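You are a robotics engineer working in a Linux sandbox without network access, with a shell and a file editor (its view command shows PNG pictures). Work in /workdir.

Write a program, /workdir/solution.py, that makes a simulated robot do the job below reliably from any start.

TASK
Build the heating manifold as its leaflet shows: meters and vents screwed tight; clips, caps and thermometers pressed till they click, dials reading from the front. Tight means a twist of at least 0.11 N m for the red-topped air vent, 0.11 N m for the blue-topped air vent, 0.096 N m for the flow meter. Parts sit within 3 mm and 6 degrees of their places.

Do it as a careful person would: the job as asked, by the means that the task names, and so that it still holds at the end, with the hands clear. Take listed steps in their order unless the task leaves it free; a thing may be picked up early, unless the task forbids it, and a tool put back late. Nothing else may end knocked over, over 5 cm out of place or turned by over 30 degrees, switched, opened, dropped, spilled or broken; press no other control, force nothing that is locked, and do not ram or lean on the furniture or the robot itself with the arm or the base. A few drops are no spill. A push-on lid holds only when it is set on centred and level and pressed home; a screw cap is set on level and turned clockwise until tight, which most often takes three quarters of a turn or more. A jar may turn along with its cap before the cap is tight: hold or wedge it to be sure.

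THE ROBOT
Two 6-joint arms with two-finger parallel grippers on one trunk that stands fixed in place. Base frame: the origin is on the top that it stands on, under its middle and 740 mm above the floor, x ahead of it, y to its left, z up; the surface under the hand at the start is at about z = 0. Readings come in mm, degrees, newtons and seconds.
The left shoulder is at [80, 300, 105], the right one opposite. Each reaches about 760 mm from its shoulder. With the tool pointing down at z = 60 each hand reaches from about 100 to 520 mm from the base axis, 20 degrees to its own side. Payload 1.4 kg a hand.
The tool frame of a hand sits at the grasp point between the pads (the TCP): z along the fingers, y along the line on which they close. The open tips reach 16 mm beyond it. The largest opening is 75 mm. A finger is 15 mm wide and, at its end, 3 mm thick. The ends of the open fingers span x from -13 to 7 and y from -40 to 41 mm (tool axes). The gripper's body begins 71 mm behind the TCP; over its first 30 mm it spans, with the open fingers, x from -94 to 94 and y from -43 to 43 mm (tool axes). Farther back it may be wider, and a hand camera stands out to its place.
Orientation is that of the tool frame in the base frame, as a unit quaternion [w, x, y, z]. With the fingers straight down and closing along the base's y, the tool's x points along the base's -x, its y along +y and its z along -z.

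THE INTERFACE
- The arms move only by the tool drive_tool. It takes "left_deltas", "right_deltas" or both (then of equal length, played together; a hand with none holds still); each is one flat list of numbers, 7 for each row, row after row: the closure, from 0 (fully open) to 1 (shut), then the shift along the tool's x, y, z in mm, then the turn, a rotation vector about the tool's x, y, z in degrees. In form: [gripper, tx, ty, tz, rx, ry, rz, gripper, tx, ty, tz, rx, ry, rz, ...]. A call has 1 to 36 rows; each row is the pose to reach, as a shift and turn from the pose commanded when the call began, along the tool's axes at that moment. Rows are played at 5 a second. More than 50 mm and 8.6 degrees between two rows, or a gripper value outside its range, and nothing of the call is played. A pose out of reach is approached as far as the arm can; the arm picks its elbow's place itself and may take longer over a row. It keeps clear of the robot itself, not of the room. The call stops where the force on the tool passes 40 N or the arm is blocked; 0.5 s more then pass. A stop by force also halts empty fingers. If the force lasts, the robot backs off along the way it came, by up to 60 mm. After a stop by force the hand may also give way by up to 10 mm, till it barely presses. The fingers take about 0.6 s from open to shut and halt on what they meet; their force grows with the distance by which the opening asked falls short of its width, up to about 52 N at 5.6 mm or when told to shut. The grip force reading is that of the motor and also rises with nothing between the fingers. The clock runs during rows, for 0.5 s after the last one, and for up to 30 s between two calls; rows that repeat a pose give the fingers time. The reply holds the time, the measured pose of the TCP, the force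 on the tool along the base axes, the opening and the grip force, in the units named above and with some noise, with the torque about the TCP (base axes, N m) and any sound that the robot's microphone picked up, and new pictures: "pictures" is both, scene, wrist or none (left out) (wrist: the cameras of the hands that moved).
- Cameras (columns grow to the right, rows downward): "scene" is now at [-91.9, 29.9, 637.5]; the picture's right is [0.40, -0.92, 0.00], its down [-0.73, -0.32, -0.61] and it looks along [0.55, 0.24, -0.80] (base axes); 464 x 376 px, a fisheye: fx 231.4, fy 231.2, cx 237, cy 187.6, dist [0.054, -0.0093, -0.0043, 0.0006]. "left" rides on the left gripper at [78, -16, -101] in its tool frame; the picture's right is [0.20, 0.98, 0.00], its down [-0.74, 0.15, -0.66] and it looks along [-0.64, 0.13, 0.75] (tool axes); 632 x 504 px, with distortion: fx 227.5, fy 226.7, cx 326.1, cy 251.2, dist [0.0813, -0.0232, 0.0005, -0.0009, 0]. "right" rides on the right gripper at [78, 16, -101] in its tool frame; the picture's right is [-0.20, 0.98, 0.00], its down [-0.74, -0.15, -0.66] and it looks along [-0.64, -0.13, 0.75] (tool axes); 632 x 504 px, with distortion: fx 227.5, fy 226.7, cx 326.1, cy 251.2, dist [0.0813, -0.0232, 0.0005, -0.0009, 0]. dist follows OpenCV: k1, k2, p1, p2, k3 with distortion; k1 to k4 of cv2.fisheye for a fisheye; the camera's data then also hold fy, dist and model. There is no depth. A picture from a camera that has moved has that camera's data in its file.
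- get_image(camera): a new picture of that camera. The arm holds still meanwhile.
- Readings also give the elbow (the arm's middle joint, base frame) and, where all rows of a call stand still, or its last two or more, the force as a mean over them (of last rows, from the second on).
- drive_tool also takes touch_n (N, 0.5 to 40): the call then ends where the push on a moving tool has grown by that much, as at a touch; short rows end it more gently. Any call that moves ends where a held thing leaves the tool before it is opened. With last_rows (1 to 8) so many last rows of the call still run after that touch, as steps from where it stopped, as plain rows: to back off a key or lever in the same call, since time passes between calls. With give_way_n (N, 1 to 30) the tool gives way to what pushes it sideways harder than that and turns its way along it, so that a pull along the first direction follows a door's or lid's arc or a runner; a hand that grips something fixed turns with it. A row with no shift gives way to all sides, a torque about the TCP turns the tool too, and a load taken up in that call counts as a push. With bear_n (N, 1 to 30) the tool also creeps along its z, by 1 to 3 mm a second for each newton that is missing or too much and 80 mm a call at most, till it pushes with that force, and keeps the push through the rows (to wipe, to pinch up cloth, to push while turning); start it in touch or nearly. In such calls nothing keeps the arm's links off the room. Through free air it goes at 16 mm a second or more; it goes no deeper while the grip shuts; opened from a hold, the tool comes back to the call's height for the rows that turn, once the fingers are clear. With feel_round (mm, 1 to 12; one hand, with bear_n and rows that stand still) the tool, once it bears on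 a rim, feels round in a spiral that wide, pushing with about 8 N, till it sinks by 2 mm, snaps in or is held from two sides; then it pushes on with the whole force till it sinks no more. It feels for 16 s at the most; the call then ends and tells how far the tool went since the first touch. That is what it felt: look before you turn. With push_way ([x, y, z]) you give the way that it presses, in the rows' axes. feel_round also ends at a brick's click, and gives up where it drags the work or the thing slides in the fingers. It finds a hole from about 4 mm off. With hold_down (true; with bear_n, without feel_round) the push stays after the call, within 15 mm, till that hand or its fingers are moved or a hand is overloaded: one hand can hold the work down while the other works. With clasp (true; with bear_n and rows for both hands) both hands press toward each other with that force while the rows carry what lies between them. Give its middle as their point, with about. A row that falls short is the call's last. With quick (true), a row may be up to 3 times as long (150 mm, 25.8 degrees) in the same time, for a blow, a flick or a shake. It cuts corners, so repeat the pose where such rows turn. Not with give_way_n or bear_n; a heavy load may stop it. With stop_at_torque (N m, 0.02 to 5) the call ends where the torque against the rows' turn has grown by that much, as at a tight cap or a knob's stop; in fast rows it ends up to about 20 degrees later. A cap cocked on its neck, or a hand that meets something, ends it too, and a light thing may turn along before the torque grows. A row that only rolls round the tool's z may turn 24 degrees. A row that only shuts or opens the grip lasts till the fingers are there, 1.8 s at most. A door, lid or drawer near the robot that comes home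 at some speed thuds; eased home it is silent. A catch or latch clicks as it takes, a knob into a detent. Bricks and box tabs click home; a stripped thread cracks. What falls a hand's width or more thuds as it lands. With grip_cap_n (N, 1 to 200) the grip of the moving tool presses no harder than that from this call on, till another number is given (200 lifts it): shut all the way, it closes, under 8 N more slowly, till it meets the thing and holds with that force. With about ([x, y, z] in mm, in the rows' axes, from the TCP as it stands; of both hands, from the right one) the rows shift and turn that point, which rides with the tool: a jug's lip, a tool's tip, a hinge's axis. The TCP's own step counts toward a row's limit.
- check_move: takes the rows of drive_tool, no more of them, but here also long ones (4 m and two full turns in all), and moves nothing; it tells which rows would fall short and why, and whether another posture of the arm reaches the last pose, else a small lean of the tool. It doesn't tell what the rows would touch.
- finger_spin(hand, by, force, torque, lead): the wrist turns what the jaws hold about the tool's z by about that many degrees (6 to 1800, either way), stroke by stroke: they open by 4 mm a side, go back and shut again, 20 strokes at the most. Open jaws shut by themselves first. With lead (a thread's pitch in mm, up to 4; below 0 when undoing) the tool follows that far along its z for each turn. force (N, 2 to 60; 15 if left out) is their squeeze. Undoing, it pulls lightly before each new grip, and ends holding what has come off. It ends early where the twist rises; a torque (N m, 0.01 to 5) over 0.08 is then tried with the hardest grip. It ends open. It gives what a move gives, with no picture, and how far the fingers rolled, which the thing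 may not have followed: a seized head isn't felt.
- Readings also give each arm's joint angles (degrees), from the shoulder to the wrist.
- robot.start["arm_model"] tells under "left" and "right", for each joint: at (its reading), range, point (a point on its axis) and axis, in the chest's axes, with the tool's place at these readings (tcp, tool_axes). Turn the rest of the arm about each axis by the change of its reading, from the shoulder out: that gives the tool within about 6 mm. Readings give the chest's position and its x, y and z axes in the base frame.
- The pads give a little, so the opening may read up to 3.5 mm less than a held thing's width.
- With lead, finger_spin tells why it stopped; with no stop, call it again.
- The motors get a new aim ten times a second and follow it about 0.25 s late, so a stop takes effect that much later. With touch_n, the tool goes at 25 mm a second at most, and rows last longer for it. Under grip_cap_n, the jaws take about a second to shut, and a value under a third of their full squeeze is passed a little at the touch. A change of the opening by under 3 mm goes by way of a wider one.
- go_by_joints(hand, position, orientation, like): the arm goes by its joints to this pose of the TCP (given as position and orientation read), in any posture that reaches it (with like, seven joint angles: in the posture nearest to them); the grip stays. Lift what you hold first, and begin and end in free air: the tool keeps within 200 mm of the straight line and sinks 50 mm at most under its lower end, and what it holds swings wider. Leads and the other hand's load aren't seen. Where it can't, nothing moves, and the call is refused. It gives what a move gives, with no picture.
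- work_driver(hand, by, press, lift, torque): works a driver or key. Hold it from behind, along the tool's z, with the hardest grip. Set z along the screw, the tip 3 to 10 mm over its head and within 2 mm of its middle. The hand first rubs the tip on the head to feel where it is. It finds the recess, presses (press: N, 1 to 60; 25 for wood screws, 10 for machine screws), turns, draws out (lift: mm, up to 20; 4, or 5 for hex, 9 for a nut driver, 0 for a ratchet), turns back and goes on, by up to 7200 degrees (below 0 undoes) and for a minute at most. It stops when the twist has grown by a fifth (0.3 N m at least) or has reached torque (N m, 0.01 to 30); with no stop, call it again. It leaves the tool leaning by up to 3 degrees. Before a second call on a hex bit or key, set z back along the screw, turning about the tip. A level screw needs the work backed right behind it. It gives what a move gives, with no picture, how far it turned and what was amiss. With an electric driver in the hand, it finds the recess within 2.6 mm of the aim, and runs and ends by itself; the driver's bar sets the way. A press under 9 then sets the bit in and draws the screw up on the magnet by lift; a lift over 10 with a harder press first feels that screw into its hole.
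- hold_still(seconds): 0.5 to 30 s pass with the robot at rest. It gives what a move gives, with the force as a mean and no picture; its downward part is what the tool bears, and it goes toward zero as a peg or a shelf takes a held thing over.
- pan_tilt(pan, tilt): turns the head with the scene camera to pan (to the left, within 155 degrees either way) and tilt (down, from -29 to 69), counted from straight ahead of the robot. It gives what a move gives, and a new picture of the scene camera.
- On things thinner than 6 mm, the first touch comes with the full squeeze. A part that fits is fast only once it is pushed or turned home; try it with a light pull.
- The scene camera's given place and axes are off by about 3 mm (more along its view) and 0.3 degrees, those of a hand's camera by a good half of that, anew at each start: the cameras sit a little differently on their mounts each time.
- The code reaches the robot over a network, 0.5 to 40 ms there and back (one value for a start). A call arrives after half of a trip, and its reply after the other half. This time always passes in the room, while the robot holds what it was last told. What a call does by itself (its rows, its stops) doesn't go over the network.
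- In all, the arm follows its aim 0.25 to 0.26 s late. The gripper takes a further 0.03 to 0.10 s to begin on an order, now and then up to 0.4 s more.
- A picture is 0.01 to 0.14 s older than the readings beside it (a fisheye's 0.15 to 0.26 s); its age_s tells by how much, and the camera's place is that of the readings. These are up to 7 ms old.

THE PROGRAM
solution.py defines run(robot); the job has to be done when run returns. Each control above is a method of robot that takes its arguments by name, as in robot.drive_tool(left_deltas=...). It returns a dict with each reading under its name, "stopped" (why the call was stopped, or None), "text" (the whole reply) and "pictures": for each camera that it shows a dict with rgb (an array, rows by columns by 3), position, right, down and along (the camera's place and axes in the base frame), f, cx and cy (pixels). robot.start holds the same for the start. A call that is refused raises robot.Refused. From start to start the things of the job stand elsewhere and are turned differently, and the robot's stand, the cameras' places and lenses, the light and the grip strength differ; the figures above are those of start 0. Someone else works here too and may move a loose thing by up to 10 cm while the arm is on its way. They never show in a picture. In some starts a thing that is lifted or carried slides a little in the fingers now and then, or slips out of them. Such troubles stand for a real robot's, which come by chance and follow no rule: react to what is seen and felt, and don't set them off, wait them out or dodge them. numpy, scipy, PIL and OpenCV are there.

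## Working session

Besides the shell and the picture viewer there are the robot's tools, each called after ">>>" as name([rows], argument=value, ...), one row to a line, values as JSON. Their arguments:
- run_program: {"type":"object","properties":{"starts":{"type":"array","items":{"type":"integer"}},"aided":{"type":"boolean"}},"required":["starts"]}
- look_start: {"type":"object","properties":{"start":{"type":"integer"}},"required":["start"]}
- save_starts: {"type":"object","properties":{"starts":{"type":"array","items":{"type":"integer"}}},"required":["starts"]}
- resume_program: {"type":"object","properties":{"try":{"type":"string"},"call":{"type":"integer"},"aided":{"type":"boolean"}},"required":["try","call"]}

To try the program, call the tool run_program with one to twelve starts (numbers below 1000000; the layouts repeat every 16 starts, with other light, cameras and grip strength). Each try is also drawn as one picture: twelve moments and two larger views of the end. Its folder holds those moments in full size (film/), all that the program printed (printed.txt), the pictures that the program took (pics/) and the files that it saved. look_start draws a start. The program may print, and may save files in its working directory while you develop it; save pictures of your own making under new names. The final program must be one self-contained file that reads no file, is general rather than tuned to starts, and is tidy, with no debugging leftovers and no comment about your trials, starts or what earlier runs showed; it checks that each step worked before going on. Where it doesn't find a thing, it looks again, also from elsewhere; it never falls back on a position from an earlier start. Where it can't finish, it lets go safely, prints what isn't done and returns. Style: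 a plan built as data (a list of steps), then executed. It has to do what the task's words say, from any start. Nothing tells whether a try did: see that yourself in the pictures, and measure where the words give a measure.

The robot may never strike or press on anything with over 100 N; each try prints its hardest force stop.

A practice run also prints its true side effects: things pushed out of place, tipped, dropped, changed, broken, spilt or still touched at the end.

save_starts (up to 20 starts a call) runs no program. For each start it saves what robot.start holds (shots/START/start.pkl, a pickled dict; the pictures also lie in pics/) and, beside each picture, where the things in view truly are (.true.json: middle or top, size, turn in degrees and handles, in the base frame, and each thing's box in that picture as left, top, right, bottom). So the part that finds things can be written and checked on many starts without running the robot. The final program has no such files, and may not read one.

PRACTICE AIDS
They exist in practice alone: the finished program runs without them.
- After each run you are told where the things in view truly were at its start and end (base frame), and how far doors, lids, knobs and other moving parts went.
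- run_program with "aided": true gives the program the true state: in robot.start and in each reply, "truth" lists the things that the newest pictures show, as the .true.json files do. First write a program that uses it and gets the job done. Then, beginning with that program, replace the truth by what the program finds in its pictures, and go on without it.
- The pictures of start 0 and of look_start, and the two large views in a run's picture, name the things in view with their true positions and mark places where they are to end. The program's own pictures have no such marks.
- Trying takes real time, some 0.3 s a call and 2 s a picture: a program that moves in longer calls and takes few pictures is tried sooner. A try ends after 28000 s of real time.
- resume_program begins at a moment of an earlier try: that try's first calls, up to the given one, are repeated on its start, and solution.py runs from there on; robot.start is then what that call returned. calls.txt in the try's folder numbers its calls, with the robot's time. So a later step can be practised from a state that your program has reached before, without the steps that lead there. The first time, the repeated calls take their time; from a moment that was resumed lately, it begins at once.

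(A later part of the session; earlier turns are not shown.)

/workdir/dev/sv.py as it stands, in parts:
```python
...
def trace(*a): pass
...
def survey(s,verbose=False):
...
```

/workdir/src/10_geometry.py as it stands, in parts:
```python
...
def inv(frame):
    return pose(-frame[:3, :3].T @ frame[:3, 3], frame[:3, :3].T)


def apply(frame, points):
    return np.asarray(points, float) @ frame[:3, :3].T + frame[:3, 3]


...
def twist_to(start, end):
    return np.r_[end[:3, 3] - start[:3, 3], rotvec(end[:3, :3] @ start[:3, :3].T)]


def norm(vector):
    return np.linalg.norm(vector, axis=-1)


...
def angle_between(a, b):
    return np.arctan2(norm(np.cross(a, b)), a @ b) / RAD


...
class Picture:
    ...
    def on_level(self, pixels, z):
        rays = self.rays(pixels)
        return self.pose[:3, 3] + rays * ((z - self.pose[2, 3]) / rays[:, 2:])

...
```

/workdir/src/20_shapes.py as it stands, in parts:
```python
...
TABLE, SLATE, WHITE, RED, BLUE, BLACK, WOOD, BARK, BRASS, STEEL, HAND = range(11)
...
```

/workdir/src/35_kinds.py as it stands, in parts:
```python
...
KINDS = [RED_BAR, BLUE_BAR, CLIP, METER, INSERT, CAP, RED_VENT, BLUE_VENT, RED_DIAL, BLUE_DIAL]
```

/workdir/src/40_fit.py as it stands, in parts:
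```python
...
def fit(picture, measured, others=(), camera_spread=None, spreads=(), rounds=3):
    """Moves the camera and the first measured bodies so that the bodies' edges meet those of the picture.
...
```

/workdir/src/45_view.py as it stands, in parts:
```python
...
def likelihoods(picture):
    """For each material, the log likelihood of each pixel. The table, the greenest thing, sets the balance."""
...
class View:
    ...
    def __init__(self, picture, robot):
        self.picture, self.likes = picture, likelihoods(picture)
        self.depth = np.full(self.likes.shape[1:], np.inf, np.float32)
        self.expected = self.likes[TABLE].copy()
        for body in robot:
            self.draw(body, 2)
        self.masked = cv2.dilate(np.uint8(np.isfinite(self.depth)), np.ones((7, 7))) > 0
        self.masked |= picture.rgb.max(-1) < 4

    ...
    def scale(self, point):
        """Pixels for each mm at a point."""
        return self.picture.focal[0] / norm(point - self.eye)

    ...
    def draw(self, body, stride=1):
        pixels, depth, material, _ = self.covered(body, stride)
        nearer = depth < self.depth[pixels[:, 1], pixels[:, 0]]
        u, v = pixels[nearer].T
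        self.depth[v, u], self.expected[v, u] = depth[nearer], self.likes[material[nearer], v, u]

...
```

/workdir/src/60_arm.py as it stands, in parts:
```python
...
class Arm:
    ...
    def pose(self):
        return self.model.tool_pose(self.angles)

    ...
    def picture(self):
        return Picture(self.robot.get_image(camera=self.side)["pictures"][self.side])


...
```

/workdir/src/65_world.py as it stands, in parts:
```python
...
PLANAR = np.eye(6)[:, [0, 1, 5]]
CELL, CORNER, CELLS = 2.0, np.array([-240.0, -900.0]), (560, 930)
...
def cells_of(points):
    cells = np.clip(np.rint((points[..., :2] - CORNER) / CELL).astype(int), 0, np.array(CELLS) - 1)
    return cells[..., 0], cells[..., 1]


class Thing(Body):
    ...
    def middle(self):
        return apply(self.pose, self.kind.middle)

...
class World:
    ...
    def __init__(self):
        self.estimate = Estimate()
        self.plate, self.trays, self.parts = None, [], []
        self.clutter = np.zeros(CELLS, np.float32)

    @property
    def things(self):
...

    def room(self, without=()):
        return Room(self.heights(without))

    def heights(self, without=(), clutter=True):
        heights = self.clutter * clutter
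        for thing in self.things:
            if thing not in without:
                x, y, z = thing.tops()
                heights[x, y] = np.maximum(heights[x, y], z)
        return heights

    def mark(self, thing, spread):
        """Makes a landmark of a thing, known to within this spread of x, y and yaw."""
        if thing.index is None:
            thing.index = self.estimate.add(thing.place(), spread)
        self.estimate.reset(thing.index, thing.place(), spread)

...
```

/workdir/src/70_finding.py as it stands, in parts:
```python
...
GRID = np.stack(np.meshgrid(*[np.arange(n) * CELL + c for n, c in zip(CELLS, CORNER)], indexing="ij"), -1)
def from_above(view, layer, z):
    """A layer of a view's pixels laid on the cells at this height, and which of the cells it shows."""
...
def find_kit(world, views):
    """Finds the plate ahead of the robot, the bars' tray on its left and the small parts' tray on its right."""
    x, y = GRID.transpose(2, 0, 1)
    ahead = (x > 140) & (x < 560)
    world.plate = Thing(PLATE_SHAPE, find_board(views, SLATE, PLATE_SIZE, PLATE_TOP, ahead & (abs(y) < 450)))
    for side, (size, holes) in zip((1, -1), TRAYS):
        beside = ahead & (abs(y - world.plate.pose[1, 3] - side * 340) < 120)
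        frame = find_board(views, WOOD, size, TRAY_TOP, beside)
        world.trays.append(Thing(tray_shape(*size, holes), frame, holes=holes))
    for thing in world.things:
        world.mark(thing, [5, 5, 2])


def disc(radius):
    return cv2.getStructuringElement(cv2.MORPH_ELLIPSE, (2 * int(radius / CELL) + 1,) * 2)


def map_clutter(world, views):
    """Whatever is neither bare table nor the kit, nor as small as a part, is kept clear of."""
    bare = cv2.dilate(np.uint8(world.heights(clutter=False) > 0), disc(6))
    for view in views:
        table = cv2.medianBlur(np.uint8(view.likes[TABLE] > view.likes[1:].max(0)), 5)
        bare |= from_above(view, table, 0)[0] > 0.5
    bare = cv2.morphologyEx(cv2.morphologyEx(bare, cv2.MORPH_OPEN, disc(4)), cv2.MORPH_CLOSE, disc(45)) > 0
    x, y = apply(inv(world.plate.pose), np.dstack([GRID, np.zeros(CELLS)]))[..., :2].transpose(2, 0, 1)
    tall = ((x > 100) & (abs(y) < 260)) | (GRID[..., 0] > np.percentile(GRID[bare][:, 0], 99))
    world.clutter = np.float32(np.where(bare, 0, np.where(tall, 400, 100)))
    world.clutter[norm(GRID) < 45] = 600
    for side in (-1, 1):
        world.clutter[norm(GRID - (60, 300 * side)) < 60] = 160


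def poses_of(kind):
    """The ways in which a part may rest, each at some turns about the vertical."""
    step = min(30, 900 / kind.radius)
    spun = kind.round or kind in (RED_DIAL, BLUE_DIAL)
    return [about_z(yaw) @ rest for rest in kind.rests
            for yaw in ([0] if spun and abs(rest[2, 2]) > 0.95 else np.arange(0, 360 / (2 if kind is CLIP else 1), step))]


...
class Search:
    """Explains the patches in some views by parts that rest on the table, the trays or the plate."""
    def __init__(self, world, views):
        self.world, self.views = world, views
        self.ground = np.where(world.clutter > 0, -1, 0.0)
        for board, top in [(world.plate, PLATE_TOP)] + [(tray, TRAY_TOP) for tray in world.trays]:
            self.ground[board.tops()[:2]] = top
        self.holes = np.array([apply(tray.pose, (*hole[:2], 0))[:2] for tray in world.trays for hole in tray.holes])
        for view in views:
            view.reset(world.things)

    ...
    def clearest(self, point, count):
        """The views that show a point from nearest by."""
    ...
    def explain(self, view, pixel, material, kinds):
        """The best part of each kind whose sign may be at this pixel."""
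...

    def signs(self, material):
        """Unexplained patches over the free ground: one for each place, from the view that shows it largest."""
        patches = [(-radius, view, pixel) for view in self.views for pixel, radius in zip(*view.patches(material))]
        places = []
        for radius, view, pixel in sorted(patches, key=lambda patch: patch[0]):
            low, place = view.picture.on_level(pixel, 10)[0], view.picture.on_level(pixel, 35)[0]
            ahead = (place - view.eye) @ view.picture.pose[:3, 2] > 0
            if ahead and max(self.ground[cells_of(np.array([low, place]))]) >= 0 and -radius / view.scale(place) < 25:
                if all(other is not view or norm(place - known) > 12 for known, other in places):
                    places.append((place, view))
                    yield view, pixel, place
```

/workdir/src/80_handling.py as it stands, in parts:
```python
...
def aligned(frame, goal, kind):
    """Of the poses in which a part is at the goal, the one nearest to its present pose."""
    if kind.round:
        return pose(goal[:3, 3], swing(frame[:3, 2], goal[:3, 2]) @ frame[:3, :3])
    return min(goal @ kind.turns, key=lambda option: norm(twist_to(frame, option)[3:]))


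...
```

View /workdir/tmp/a.png

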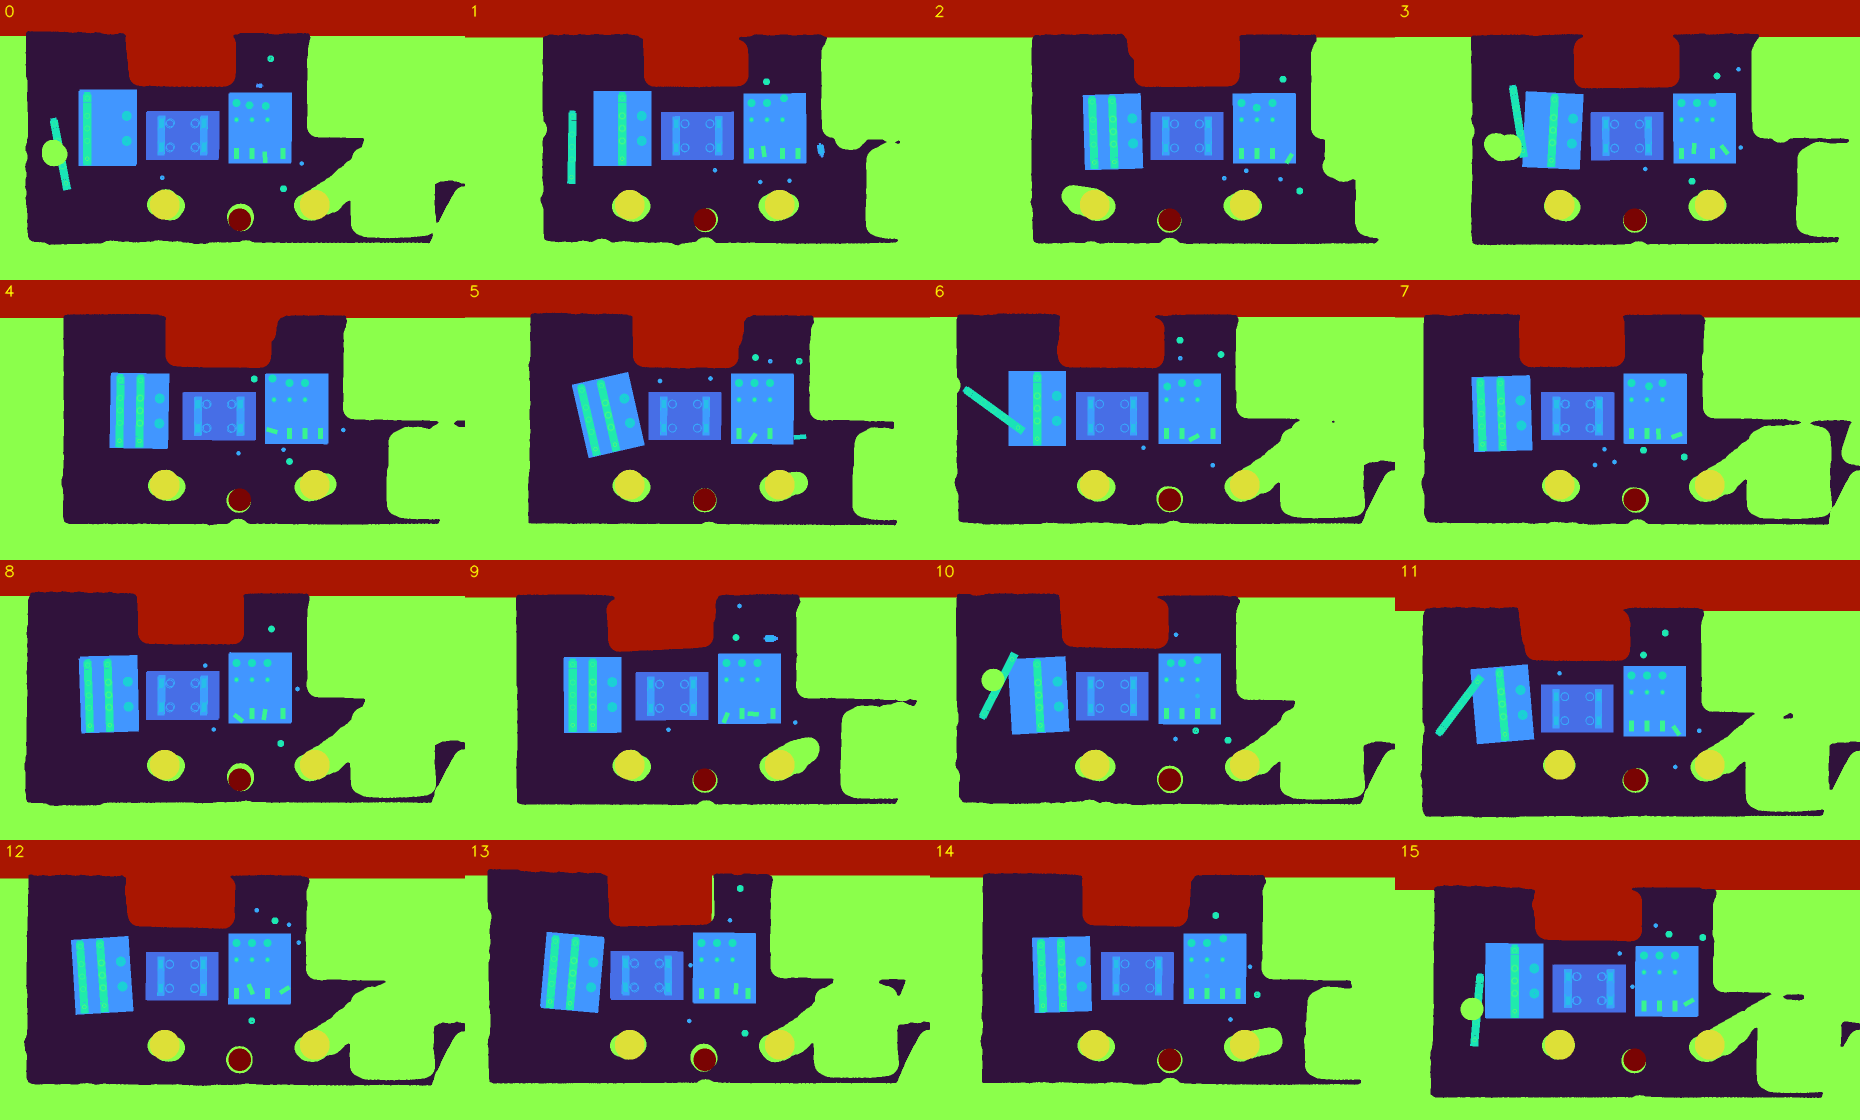

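```bash
cd /workdir; export OMP_NUM_THREADS=1 OPENBLAS_NUM_THREADS=1; python - <<'E'
s=open('/workdir/src/70_finding.py').read()
s=s.replace("world.mark(thing, [5, 5, 2])","world.mark(thing, [8, 8, 2.5])")
old=s[s.index('def map_clutter'):s.index('def poses_of')]
s=s.replace(old,'''def map_clutter(world, views):
    """Whatever is neither bare table nor the kit, nor as small as a part, is kept clear of."""
    for view in views:
        table = cv2.medianBlur(np.uint8(view.likes[TABLE] > view.likes[1:].max(0)), 5)
        world.bare |= from_above(view, table, 0)[0] > 0.5
    world.bare |= cv2.dilate(np.uint8(world.heights(clutter=False) > 0), disc(6)) > 0
    bare = cv2.morphologyEx(np.uint8(world.bare), cv2.MORPH_OPEN, disc(4))
    bare, world.field = [cv2.morphologyEx(bare, cv2.MORPH_CLOSE, disc(radius)) > 0 for radius in (45, 90)]
    x, y = apply(inv(world.plate.pose), np.dstack([GRID, np.zeros(CELLS)]))[..., :2].transpose(2, 0, 1)
    tall = ((x > 100) & (abs(y) < 260)) | (GRID[..., 0] > np.percentile(GRID[bare][:, 0], 99))
    world.clutter = np.float32(np.where(bare, 0, np.where(tall, 400, 100)))
    for place, radius, height in (((0, 0), 45, 600), ((60, 300), 60, 160), ((60, -300), 60, 160)):
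        world.clutter[norm(GRID - place) < radius] = height
    world.field &= world.clutter <= 100


''')
s=s.replace("np.where(world.clutter > 0, -1, 0.0)","np.where(world.field, 0.0, -1.0)")
s=s[:s.index('    def signs(self')]+'''    def signs(self, material):
        """Unexplained patches over the free ground: one for each place, from the view that shows it largest."""
        patches = [(-radius, view, pixel) for view in self.views for pixel, radius in zip(*view.patches(material))]
        rays = []
        for radius, view, pixel in sorted(patches, key=lambda patch: patch[0]):
            ray = np.vstack([view.picture.on_level(pixel, z) for z in range(10, 71, 6)])
            free = (ray[0] - view.eye) @ view.picture.pose[:3, 2] > 0 and self.ground[cells_of(ray[3])] >= 0
            if free and -radius / view.scale(ray[3]) < 25 and all(norm(ray - other).min() > 9 for other in rays):
                rays.append(ray)
                yield view, pixel

    def outlined(self, part):
        """Fits a part to the edges in its clearest view, and tells how well they are met."""
        view = self.clearest(part.middle, 1)[0]
        return self.world.sight(view.picture, part, 1.5, view.robot)

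    def run(self):
        """Adds the missing parts that the views show, those that explain the most first."""
        for materials in ((RED, BLUE), (BLACK,), (BRASS,), (RED, BLUE, BLACK, BRASS)):
            offers = []
            for material in materials:
                kinds = [kind for kind in self.world.missing() if material in kind.signs]
                for view, pixel in self.signs(material) if kinds else ():
                    offers += [part for _, part, _ in self.explain(view, pixel, material, kinds)]
            offers = [(self.merit(part), part) for part in offers]
            while offers:
                offers.sort(key=lambda offer: offer[0])
                merit, part = offers.pop()
                if part.kind not in self.world.missing() or merit[1] < 0.2:
                    continue
                now = self.merit(part)
                if now[0] < 0.9 * merit[0]:
                    offers.append((now, part))
                    continue
                support = self.outlined(part)
                trace("offer", part, merit, support)
                if support > 0.3:
                    self.world.parts.append(part)
                    for view in self.views:
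                        view.draw(part)
'''
open('/workdir/src/70_finding.py','w').write(s)
s=open('/workdir/src/65_world.py').read()
s=s.replace('''        self.clutter = np.zeros(CELLS, np.float32)
''','''        self.clutter = np.zeros(CELLS, np.float32)
        self.bare, self.field = np.zeros(CELLS, bool), np.zeros(CELLS, bool)
''')
s=s.replace('''    def room(self, without=()):''','''    def missing(self):
        return [kind for kind in KINDS if sum(part.kind is kind for part in self.parts) < kind.count]

    def room(self, without=()):''')
s+='''
    def sight(self, picture, part, spread, hand):
        """Fits a resting part to the picture, and tells how well its edges were met."""
        others = [thing for thing in self.things if thing is not part] + hand
        turning = 0 if part.kind.round and part.upright else spread * 40 / part.kind.radius
        return fit(picture, [part], others, None, [PLANAR * [spread, spread, turning]])[2][0]
'''
open('/workdir/src/65_world.py','w').write(s)
s=open('/workdir/src/45_view.py').read()
s=s.replace("self.picture, self.likes = picture, likelihoods(picture)","self.picture, self.robot, self.likes = picture, robot, likelihoods(picture)")
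open('/workdir/src/45_view.py','w').write(s)
E
cat > dev/sv2.py <<'E'
from sv import *
import lib
def match(p,T):
    c=[t for t in T.parts if t.kind is p.kind] or T.parts
    t=min(c,key=lambda t:norm(t.middle-p.middle));return t
def run1(s,verbose):
    t0=time.time();H,scenes,views,T=survey(s);W=H.world;map_clutter(W,scenes+views);t1=time.time()
    G=W.plate.pose@inv(T.plate.pose)
    for t in T.parts: t.pose=G@t.pose
    log=[]
    def tr(n,p,m,sup):
        t=match(p,T);log.append((p,m,sup,norm(t.middle-p.middle)))
    lib.trace=tr
    Search(W,views+scenes[1:]).run();t2=time.time()
    out=[]
    for p,m,sup,d in log:
        t=match(p,T);ang=angle_between(t.pose[:3,2],p.pose[:3,2]) if p.kind.round or 'therm' in p.kind.name else norm(twist_to(aligned(p.pose,t.pose,p.kind),p.pose)[3:])
        acc=p in W.parts;good=d<4 and ang<8
        if verbose or acc!=good or m[1]<.4 or sup<.5: out.append('   %s %s %s gain %d share %.2f sup %.2f err %.1f ang %.0f %s'%('ACC' if acc else 'rej',p.kind.name,p.middle.round(),m[0],m[1],sup,d,ang,'' if good else 'BAD true %s'%t.middle.round()))
    miss=[(t.kind.name,t.middle.round()) for t in T.parts if not any(p.kind is t.kind and norm(p.middle-t.middle)<8 for p in W.parts)]
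    print(s,'time %d %d'%(t1-t0,t2-t1),'found',len(W.parts),'true',len(T.parts),'missed',*miss);print('\n'.join(out),flush=True)
    return H,scenes,views,T
if __name__=='__main__':
    for s in map(int,sys.argv[1:]): run1(s,len(sys.argv)==2)
E
time python dev/sv2.py 9
```

```text
9 time 6 99 found 19 true 19 missed ('red bar', array([335., 530.,  42.])) ('valve insert', array([ 227., -360.,   14.])) ('clip', array([ 263., -147.,   42.])) ('valve insert', array([ 693., -137.,   14.]))
   rej red bar [529. 105.  37.] gain 52369 share 0.76 sup 0.12 err 467.0 ang 107 BAD true [335. 530.  42.]
   rej blue bar [522.  82.  37.] gain 42066 share 0.58 sup 0.11 err 412.3 ang 82 BAD true [336. 450.  42.]
   rej red bar [530.  43.  37.] gain 41284 share 0.62 sup 0.10 err 524.4 ang 101 BAD true [335. 530.  42.]
   rej blue bar [528.  42.  37.] gain 39605 share 0.58 sup 0.13 err 450.1 ang 76 BAD true [336. 450.  42.]
   rej blue bar [524.  64.  37.] gain 37054 share 0.52 sup 0.11 err 428.8 ang 76 BAD true [336. 450.  42.]
   rej blue bar [532.   9.  37.] gain 34530 share 0.55 sup 0.14 err 481.6 ang 76 BAD true [336. 450.  42.]
   rej red bar [528.  -0.  37.] gain 25610 share 0.47 sup 0.11 err 564.0 ang 46 BAD true [335. 530.  42.]
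   ACC blue bar [336. 449.  42.] gain 21610 share 0.69 sup 0.53 err 0.6 ang 0 
   rej red bar [527.  38.  37.] gain 21377 share 0.34 sup 0.12 err 527.7 ang 45 BAD true [335. 530.  42.]
   rej red bar [209. 648.  37.] gain 17350 share 0.62 sup 0.19 err 172.7 ang 137 BAD true [335. 530.  42.]
   rej red bar [212. 638.  37.] gain 16911 share 0.61 sup 0.20 err 163.4 ang 136 BAD true [335. 530.  42.]
   rej red bar [535. -22.  37.] gain 11746 share 0.28 sup 0.06 err 586.9 ang 30 BAD true [335. 530.  42.]
   rej red bar [232. 619.  37.] gain 11348 share 0.63 sup 0.17 err 135.9 ang 131 BAD true [335. 530.  42.]
   ACC red bar [332. 526.  54.] gain 10969 share 0.46 sup 0.37 err 13.1 ang 1 BAD true [335. 530.  42.]
   ACC blue thermometer [288. 370.  22.] gain 7280 share 0.86 sup 0.81 err 1.3 ang 0 
   rej red vent [604. -37.  14.] gain 4747 share 0.82 sup 0.07 err 94.8 ang 90 BAD true [ 567. -123.   29.]
   ACC red thermometer [388. 371.  22.] gain 3721 share 0.85 sup 0.80 err 0.8 ang 0 
   rej flow meter [646. -45.  11.] gain 2855 share 0.61 sup 0.04 err 253.2 ang 95 BAD true [398. -85.  38.]
   ACC valve cap [ 465. -149.   32.] gain 2851 share 0.83 sup 0.88 err 1.8 ang 180 BAD true [ 465. -147.   32.]
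   ACC flow meter [ 400. -209.   38.] gain 2844 share 0.69 sup 0.74 err 2.4 ang 0 
   ACC valve cap [ 468. -209.   32.] gain 2663 share 0.78 sup 0.94 err 2.5 ang 0 
   ACC valve cap [464. -88.  32.] gain 2263 share 0.86 sup 0.89 err 2.6 ang 180 BAD true [465. -85.  32.]
   ACC flow meter [ 400. -147.   38.] gain 1628 share 0.61 sup 0.75 err 2.4 ang 0 
   ACC flow meter [400. -85.  38.] gain 1416 share 0.62 sup 0.71 err 1.9 ang 0 
   ACC red vent [ 563. -123.   29.] gain 246 share 0.72 sup 0.76 err 4.0 ang 0 BAD true [ 567. -123.   29.]
   ACC clip [248. -83.  42.] gain 16601 share 0.90 sup 0.90 err 2.0 ang 1 
   rej clip [524.  49.  25.] gain 6626 share 0.50 sup 0.11 err 308.4 ang 82 BAD true [246. -82.  42.]
   rej clip [524.  49.  25.] gain 6561 share 0.50 sup 0.11 err 308.4 ang 82 BAD true [246. -82.  42.]
   ACC clip [ 263. -192.   42.] gain 6543 share 0.92 sup 0.65 err 2.1 ang 1 
   rej clip [524.  49.  25.] gain 6460 share 0.49 sup 0.11 err 308.3 ang 82 BAD true [246. -82.  42.]
   rej clip [524.  48.  25.] gain 6350 share 0.47 sup 0.09 err 308.3 ang 78 BAD true [246. -82.  42.]
   rej clip [527.  77.  25.] gain 5264 share 0.51 sup 0.09 err 323.3 ang 76 BAD true [246. -82.  42.]
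   rej clip [525.  86.  25.] gain 5111 share 0.51 sup 0.08 err 326.6 ang 81 BAD true [246. -82.  42.]
   rej clip [523.  87.  25.] gain 5109 share 0.57 sup 0.12 err 325.4 ang 45 BAD true [246. -82.  42.]
   rej clip [515. 259.  25.] gain 4115 share 0.53 sup 0.13 err 435.0 ang 89 BAD true [246. -82.  42.]
   rej clip [516. 262.  25.] gain 4095 share 0.52 sup 0.11 err 437.6 ang 88 BAD true [246. -82.  42.]
   rej clip [37. 19. 22.] gain 3685 share 0.51 sup 0.07 err 233.0 ang 93 BAD true [246. -82.  42.]
   rej clip [34. 25. 25.] gain 3546 share 0.45 sup 0.13 err 238.0 ang 180 BAD true [246. -82.  42.]
   rej clip [ 357. -385.    9.] gain 3456 share 0.49 sup 0.09 err 151.5 ang 97 BAD true [ 263. -271.   42.]
   rej clip [ 358. -386.    9.] gain 3455 share 0.48 sup 0.08 err 152.4 ang 97 BAD true [ 263. -271.   42.]
   rej clip [ 360. -387.    9.] gain 3447 share 0.48 sup 0.10 err 154.4 ang 99 BAD true [ 263. -271.   42.]
   rej clip [ 72. 369.  22.] gain 3430 share 0.91 sup 0.15 err 484.0 ang 96 BAD true [246. -82.  42.]
   rej clip [ 71. 368.   9.] gain 3215 share 0.89 sup 0.29 err 483.8 ang 92 BAD true [246. -82.  42.]
   rej clip [ 366. -381.    9.] gain 2758 share 0.44 sup 0.11 err 154.3 ang 99 BAD true [ 263. -271.   42.]
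   rej clip [ 353. -389.    9.] gain 2615 share 0.58 sup 0.13 err 151.1 ang 115 BAD true [ 263. -271.   42.]
   rej clip [ 375. -375.    9.] gain 2571 share 0.40 sup 0.14 err 155.9 ang 97 BAD true [ 263. -271.   42.]
   rej clip [-22.  40.  25.] gain 2455 share 0.56 sup 0.10 err 295.2 ang 20 BAD true [246. -82.  42.]
   rej clip [-22.  40.  25.] gain 2453 share 0.56 sup 0.10 err 295.3 ang 20 BAD true [246. -82.  42.]
   rej clip [246. 750.  25.] gain 2443 share 0.71 sup 0.06 err 832.5 ang 180 BAD true [246. -82.  42.]
   rej clip [-23.  42.  25.] gain 2416 share 0.56 sup 0.08 err 296.2 ang 15 BAD true [246. -82.  42.]
   rej clip [262. 747.  25.] gain 2379 share 0.80 sup 0.09 err 830.0 ang 180 BAD true [246. -82.  42.]
   rej clip [-99.  69.  25.] gain 2141 share 0.56 sup 0.08 err 377.3 ang 180 BAD true [246. -82.  42.]
   rej clip [-99.  71.  25.] gain 2125 share 0.55 sup 0.08 err 377.8 ang 180 BAD true [246. -82.  42.]
   rej clip [168. 739.  25.] gain 2055 share 0.88 sup 0.18 err 825.1 ang 31 BAD true [246. -82.  42.]
   rej clip [ 430. -364.    9.] gain 2052 share 0.43 sup 0.11 err 193.5 ang 113 BAD true [ 263. -271.   42.]
   rej clip [ 430. -364.    9.] gain 2015 share 0.43 sup 0.10 err 193.8 ang 113 BAD true [ 263. -271.   42.]
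   rej clip [ 500. -370.   25.] gain 2002 share 0.23 sup 0.04 err 257.2 ang 180 BAD true [ 263. -271.   42.]
   rej clip [-100.   87.   25.] gain 1957 share 0.50 sup 0.12 err 385.7 ang 180 BAD true [246. -82.  42.]
   ACC clip [ 266. -272.   42.] gain 1944 share 0.76 sup 0.91 err 2.6 ang 1 
   rej clip [-35. -28.  25.] gain 1693 share 0.74 sup 0.01 err 286.6 ang 180 BAD true [246. -82.  42.]
   rej clip [ 444. -364.   25.] gain 1476 share 0.27 sup 0.05 err 203.9 ang 180 BAD true [ 263. -271.   42.]
   rej clip [658. -80.   9.] gain 1390 share 0.33 sup 0.06 err 402.5 ang 106 BAD true [ 263. -147.   42.]
   rej clip [647. -97.   9.] gain 1196 share 0.27 sup 0.09 err 388.8 ang 92 BAD true [ 263. -147.   42.]
   rej clip [735. 391.  25.] gain 997 share 0.22 sup 0.03 err 681.1 ang 180 BAD true [246. -82.  42.]
   rej clip [  49. -208.   22.] gain 459 share 0.89 sup 0.23 err 213.2 ang 116 BAD true [ 261. -192.   42.]
   rej clip [ 51. 754.  25.] gain 410 share 0.76 sup 0.04 err 858.9 ang 56 BAD true [246. -82.  42.]
   ACC clip [ 53. 210.  22.] gain 363 share 0.77 sup 0.31 err 350.5 ang 93 BAD true [246. -82.  42.]
   rej blue vent [514. 343.  14.] gain 9452 share 0.76 sup 0.14 err 606.7 ang 6 BAD true [ 563. -262.   14.]
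   rej blue vent [514. 344.  14.] gain 9429 share 0.73 sup 0.10 err 607.4 ang 160 BAD true [ 563. -262.   14.]
   rej blue vent [533.  -6.  14.] gain 8564 share 0.94 sup 0.20 err 257.7 ang 166 BAD true [ 563. -262.   14.]
   rej blue vent [531.   3.  14.] gain 8471 share 0.89 sup 0.18 err 266.2 ang 164 BAD true [ 563. -262.   14.]
   rej blue vent [531.  11.  14.] gain 7389 share 0.79 sup 0.19 err 274.4 ang 16 BAD true [ 563. -262.   14.]
   rej blue vent [527.  47.  14.] gain 7238 share 0.72 sup 0.25 err 310.8 ang 164 BAD true [ 563. -262.   14.]
   rej blue vent [527.  47.  14.] gain 7205 share 0.71 sup 0.24 err 311.0 ang 163 BAD true [ 563. -262.   14.]
   rej blue vent [515. 359.  14.] gain 6757 share 0.77 sup 0.17 err 622.7 ang 14 BAD true [ 563. -262.   14.]
   rej blue vent [512. 287.  29.] gain 6623 share 0.57 sup 0.24 err 551.1 ang 90 BAD true [ 563. -262.   14.]
   rej blue vent [511. 352.  14.] gain 6048 share 0.69 sup 0.07 err 615.8 ang 14 BAD true [ 563. -262.   14.]
   rej blue vent [527.  75.  14.] gain 5892 share 0.66 sup 0.19 err 338.6 ang 163 BAD true [ 563. -262.   14.]
   rej blue vent [ 504. -369.   29.] gain 5799 share 0.72 sup 0.08 err 123.8 ang 90 BAD true [ 563. -262.   14.]
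   rej blue vent [ 501. -371.   29.] gain 5779 share 0.71 sup 0.09 err 126.4 ang 90 BAD true [ 563. -262.   14.]
   rej blue vent [736. 477.  14.] gain 5530 share 0.83 sup 0.07 err 758.5 ang 130 BAD true [ 563. -262.   14.]
   rej blue vent [740. 466.  14.] gain 5349 share 0.84 sup 0.07 err 749.4 ang 130 BAD true [ 563. -262.   14.]
   rej blue vent [ 501. -370.   14.] gain 5336 share 0.77 sup 0.09 err 125.1 ang 106 BAD true [ 563. -262.   14.]
   rej blue vent [ 357. -374.   14.] gain 5141 share 0.92 sup 0.15 err 234.4 ang 91 BAD true [ 563. -262.   14.]
   rej blue vent [537. -17.  14.] gain 5073 share 0.76 sup 0.15 err 245.9 ang 164 BAD true [ 563. -262.   14.]
   rej blue vent [ 357. -379.   14.] gain 5036 share 0.93 sup 0.18 err 237.5 ang 130 BAD true [ 563. -262.   14.]
   rej blue vent [ 500. -371.   14.] gain 4982 share 0.73 sup 0.11 err 126.6 ang 106 BAD true [ 563. -262.   14.]
   rej blue vent [506. 352.  14.] gain 4841 share 0.59 sup 0.05 err 616.1 ang 44 BAD true [ 563. -262.   14.]
   rej blue vent [ 371. -377.   14.] gain 4820 share 0.95 sup 0.15 err 223.8 ang 130 BAD true [ 563. -262.   14.]
   rej blue vent [ 371. -373.   14.] gain 4795 share 0.93 sup 0.15 err 222.1 ang 120 BAD true [ 563. -262.   14.]
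   rej blue vent [ 376. -369.   14.] gain 4795 share 0.93 sup 0.08 err 215.3 ang 99 BAD true [ 563. -262.   14.]
   rej blue vent [ 376. -367.   14.] gain 4732 share 0.92 sup 0.10 err 215.1 ang 93 BAD true [ 563. -262.   14.]
   rej blue vent [ 378. -374.   14.] gain 4710 share 0.94 sup 0.10 err 216.3 ang 107 BAD true [ 563. -262.   14.]
   rej blue vent [601. 388.  29.] gain 4663 share 0.55 sup 0.08 err 651.0 ang 90 BAD true [ 563. -262.   14.]
   rej blue vent [ 389. -368.   14.] gain 4488 share 0.93 sup 0.10 err 204.3 ang 94 BAD true [ 563. -262.   14.]
   rej blue vent [ 387. -369.   29.] gain 4365 share 0.86 sup 0.07 err 206.9 ang 90 BAD true [ 563. -262.   14.]
   rej blue vent [ 374. -362.   14.] gain 4287 share 0.84 sup 0.11 err 213.8 ang 101 BAD true [ 563. -262.   14.]
   rej blue vent [ 373. -362.   14.] gain 4262 share 0.82 sup 0.11 err 214.5 ang 101 BAD true [ 563. -262.   14.]
   rej blue vent [596. -38.  29.] gain 4248 share 0.69 sup 0.03 err 227.0 ang 90 BAD true [ 563. -262.   14.]
   rej blue vent [741. 544.  14.] gain 4168 share 0.81 sup 0.05 err 825.5 ang 125 BAD true [ 563. -262.   14.]
   rej blue vent [ 355. -360.   14.] gain 4112 share 0.73 sup 0.20 err 230.4 ang 115 BAD true [ 563. -262.   14.]
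   rej blue vent [ 373. -360.   14.] gain 4038 share 0.78 sup 0.09 err 213.6 ang 96 BAD true [ 563. -262.   14.]
   rej blue vent [ 373. -363.   14.] gain 3994 share 0.77 sup 0.11 err 215.4 ang 77 BAD true [ 563. -262.   14.]
   rej blue vent [ 536. -367.   29.] gain 3979 share 0.63 sup 0.08 err 110.0 ang 90 BAD true [ 563. -262.   14.]
   rej blue vent [ 536. -367.   29.] gain 3963 share 0.62 sup 0.07 err 109.6 ang 90 BAD true [ 563. -262.   14.]
   rej blue vent [ 393. -362.   14.] gain 3932 share 0.81 sup 0.10 err 197.6 ang 91 BAD true [ 563. -262.   14.]
   rej blue vent [ 569. -369.   29.] gain 3876 share 0.66 sup 0.14 err 108.5 ang 90 BAD true [ 563. -262.   14.]
   rej blue vent [ 430. -367.   14.] gain 3836 share 0.91 sup 0.09 err 169.8 ang 95 BAD true [ 563. -262.   14.]
   rej blue vent [ 577. -367.   29.] gain 3791 share 0.66 sup 0.11 err 107.6 ang 90 BAD true [ 563. -262.   14.]
   rej blue vent [ 410. -365.   29.] gain 3785 share 0.80 sup 0.08 err 184.7 ang 90 BAD true [ 563. -262.   14.]
   rej blue vent [ 568. -369.   29.] gain 3748 share 0.64 sup 0.13 err 108.1 ang 90 BAD true [ 563. -262.   14.]
   rej blue vent [ 433. -366.   14.] gain 3657 share 0.90 sup 0.09 err 166.9 ang 90 BAD true [ 563. -262.   14.]
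   rej blue vent [ 341. -407.   14.] gain 3613 share 0.93 sup 0.12 err 265.2 ang 145 BAD true [ 563. -262.   14.]
   rej blue vent [ 343. -403.   14.] gain 3605 share 0.93 sup 0.16 err 261.2 ang 140 BAD true [ 563. -262.   14.]
   rej blue vent [ 341. -399.   14.] gain 3572 share 0.91 sup 0.19 err 261.0 ang 133 BAD true [ 563. -262.   14.]
   rej blue vent [ 545. -365.   14.] gain 3545 share 0.64 sup 0.09 err 104.8 ang 89 BAD true [ 563. -262.   14.]
   rej blue vent [ 344. -397.   14.] gain 3527 share 0.92 sup 0.15 err 257.1 ang 134 BAD true [ 563. -262.   14.]
   rej blue vent [ 745. -302.   14.] gain 3420 share 0.88 sup 0.09 err 186.7 ang 178 BAD true [ 563. -262.   14.]
   rej valve insert [535.  -9.  10.] gain 3358 share 0.99 sup 0.10 err 203.0 ang 81 BAD true [ 693. -137.   14.]
   rej valve insert [513. 348.  10.] gain 3351 share 0.87 sup 0.12 err 374.5 ang 81 BAD true [198. 146.  14.]
   rej blue vent [ 742. -318.   14.] gain 3309 share 0.89 sup 0.06 err 187.5 ang 179 BAD true [ 563. -262.   14.]
   rej blue vent [ 621. -367.   29.] gain 3294 share 0.65 sup 0.08 err 121.4 ang 90 BAD true [ 563. -262.   14.]
   rej blue vent [ 333. -420.   29.] gain 3288 share 0.79 sup 0.14 err 279.1 ang 90 BAD true [ 563. -262.   14.]
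   rej valve insert [534. -16.  10.] gain 3283 share 0.98 sup 0.17 err 199.6 ang 81 BAD true [ 693. -137.   14.]
   rej valve insert [528.  47.  10.] gain 3196 share 0.89 sup 0.28 err 246.7 ang 81 BAD true [ 693. -137.   14.]
   rej valve insert [528.  46.  10.] gain 3115 share 0.88 sup 0.27 err 246.7 ang 81 BAD true [ 693. -137.   14.]
   ACC valve insert [197. 147.  14.] gain 2896 share 0.83 sup 0.57 err 0.7 ang 0 
   rej valve insert [515. 367.  10.] gain 2882 share 0.90 sup 0.23 err 387.1 ang 81 BAD true [198. 146.  14.]
   rej valve insert [515. 369.  10.] gain 2830 share 0.90 sup 0.14 err 387.4 ang 81 BAD true [198. 146.  14.]
   ACC blue vent [ 565. -261.   14.] gain 2826 share 0.93 sup 0.52 err 2.1 ang 90 BAD true [ 563. -262.   14.]
   rej valve insert [513. 361.  10.] gain 2655 share 0.85 sup 0.12 err 382.0 ang 81 BAD true [198. 146.  14.]
   ACC valve insert [526.  68.  10.] gain 2651 share 0.88 sup 0.33 err 264.7 ang 81 BAD true [ 693. -137.   14.]
   rej valve insert [509. 361.  10.] gain 2418 share 0.84 sup 0.14 err 378.2 ang 81 BAD true [198. 146.  14.]
   rej valve insert [ 502. -370.   10.] gain 2392 share 0.86 sup 0.08 err 275.2 ang 81 BAD true [ 227. -360.   14.]
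   rej valve insert [537. -28.  10.] gain 2197 share 0.98 sup 0.15 err 190.5 ang 81 BAD true [ 693. -137.   14.]
   rej valve insert [ 502. -367.   10.] gain 2170 share 0.83 sup 0.06 err 275.1 ang 81 BAD true [ 227. -360.   14.]
   rej valve insert [ 353. -375.   10.] gain 2148 share 0.98 sup 0.26 err 126.7 ang 81 BAD true [ 227. -360.   14.]
   rej valve insert [ 354. -368.   10.] gain 2131 share 0.97 sup 0.14 err 127.3 ang 81 BAD true [ 227. -360.   14.]
   rej valve insert [740. 481.  10.] gain 2121 share 0.94 sup 0.10 err 619.8 ang 81 BAD true [ 693. -137.   14.]
   rej valve insert [ 364. -383.   10.] gain 2113 share 0.98 sup 0.21 err 138.7 ang 81 BAD true [ 227. -360.   14.]
   rej valve insert [ 355. -369.   10.] gain 2095 share 0.97 sup 0.19 err 128.0 ang 81 BAD true [ 227. -360.   14.]
   rej valve insert [628. -58.  14.] gain 2038 share 0.84 sup 0.06 err 102.6 ang 0 BAD true [ 693. -137.   14.]
   rej valve insert [622. 390.  14.] gain 1987 share 0.69 sup 0.00 err 489.2 ang 0 BAD true [198. 146.  14.]
   rej valve insert [735. 463.  14.] gain 1969 share 0.88 sup 0.08 err 601.2 ang 0 BAD true [ 693. -137.   14.]
   rej valve insert [ 366. -380.   10.] gain 1812 share 0.97 sup 0.15 err 140.0 ang 81 BAD true [ 227. -360.   14.]
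   rej valve insert [ 380. -370.   10.] gain 1728 share 0.97 sup 0.10 err 153.3 ang 81 BAD true [ 227. -360.   14.]
   rej valve insert [ 378. -368.   10.] gain 1720 share 0.97 sup 0.10 err 150.7 ang 81 BAD true [ 227. -360.   14.]
   rej valve insert [ 542. -368.   10.] gain 1704 share 0.79 sup 0.08 err 276.6 ang 81 BAD true [ 693. -137.   14.]
   rej valve insert [ 379. -372.   14.] gain 1703 share 0.97 sup 0.07 err 152.6 ang 0 BAD true [ 227. -360.   14.]
   rej valve insert [ 383. -370.   10.] gain 1669 share 0.97 sup 0.09 err 156.0 ang 81 BAD true [ 227. -360.   14.]
   rej valve insert [ 384. -368.   10.] gain 1666 share 0.97 sup 0.10 err 157.5 ang 81 BAD true [ 227. -360.   14.]
   rej valve insert [ 528. -367.   14.] gain 1657 share 0.76 sup 0.06 err 283.3 ang 0 BAD true [ 693. -137.   14.]
   rej valve insert [ 389. -369.   10.] gain 1652 share 0.96 sup 0.10 err 161.7 ang 81 BAD true [ 227. -360.   14.]
   rej valve insert [742. 550.  10.] gain 1647 share 0.96 sup 0.16 err 677.4 ang 81 BAD true [198. 146.  14.]
   rej valve insert [ 391. -366.   10.] gain 1618 share 0.97 sup 0.08 err 164.2 ang 81 BAD true [ 227. -360.   14.]
   rej valve insert [ 554. -367.   10.] gain 1599 share 0.75 sup 0.06 err 268.7 ang 81 BAD true [ 693. -137.   14.]
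   rej valve insert [ 538. -366.   10.] gain 1492 share 0.70 sup 0.05 err 276.2 ang 81 BAD true [ 693. -137.   14.]
   rej valve insert [ 584. -369.   10.] gain 1484 share 0.77 sup 0.09 err 255.8 ang 81 BAD true [ 693. -137.   14.]
   rej valve insert [ 411. -364.   10.] gain 1457 share 0.94 sup 0.08 err 183.6 ang 81 BAD true [ 227. -360.   14.]
   rej valve insert [ 399. -366.   14.] gain 1436 share 0.87 sup 0.07 err 171.6 ang 0 BAD true [ 227. -360.   14.]
   rej valve insert [ 617. -368.   10.] gain 1405 share 0.78 sup 0.08 err 243.4 ang 81 BAD true [ 693. -137.   14.]
   rej valve insert [ 337. -412.   10.] gain 1391 share 0.98 sup 0.16 err 121.0 ang 81 BAD true [ 227. -360.   14.]
   rej valve insert [ 570. -368.   10.] gain 1387 share 0.68 sup 0.08 err 261.5 ang 81 BAD true [ 693. -137.   14.]
   rej valve insert [ 743. -303.   10.] gain 1386 share 0.93 sup 0.12 err 173.9 ang 81 BAD true [ 693. -137.   14.]
   rej valve insert [ 432. -367.   10.] gain 1361 share 0.94 sup 0.13 err 204.7 ang 81 BAD true [ 227. -360.   14.]
   rej valve insert [ 342. -402.   10.] gain 1356 share 0.97 sup 0.13 err 122.3 ang 81 BAD true [ 227. -360.   14.]
   rej valve insert [ 347. -388.   10.] gain 1348 share 0.98 sup 0.08 err 123.4 ang 81 BAD true [ 227. -360.   14.]
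   rej valve insert [ 341. -386.   10.] gain 1348 share 0.98 sup 0.08 err 117.1 ang 81 BAD true [ 227. -360.   14.]
   rej valve insert [ 341. -404.   10.] gain 1345 share 0.98 sup 0.11 err 122.0 ang 81 BAD true [ 227. -360.   14.]
   rej valve insert [ 741. -320.   10.] gain 1315 share 0.96 sup 0.08 err 189.2 ang 81 BAD true [ 693. -137.   14.]
   rej valve insert [398. 755.  10.] gain 1273 share 0.87 sup 0.26 err 640.6 ang 81 BAD true [198. 146.  14.]
   rej valve insert [397. 754.  10.] gain 1241 share 0.88 sup 0.22 err 639.5 ang 81 BAD true [198. 146.  14.]
   rej valve insert [ 439. -366.   14.] gain 1221 share 0.88 sup 0.10 err 211.8 ang 0 BAD true [ 227. -360.   14.]
   rej valve insert [ 353. -376.   14.] gain 1213 share 0.97 sup 0.19 err 127.0 ang 0 BAD true [ 227. -360.   14.]
   rej valve insert [396. 754.  10.] gain 1169 share 0.89 sup 0.24 err 639.2 ang 81 BAD true [198. 146.  14.]
   rej valve insert [ 441. -364.   14.] gain 1166 share 0.86 sup 0.09 err 213.6 ang 0 BAD true [ 227. -360.   14.]
   rej valve insert [ 710. -383.   10.] gain 1130 share 0.94 sup 0.11 err 246.6 ang 81 BAD true [ 693. -137.   14.]
   ACC valve insert [525.  81.  10.] gain 1072 share 0.59 sup 0.35 err 275.4 ang 81 BAD true [ 693. -137.   14.]
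real	1m47.112s
user	1m46.597s
sys	0m0.391s
```

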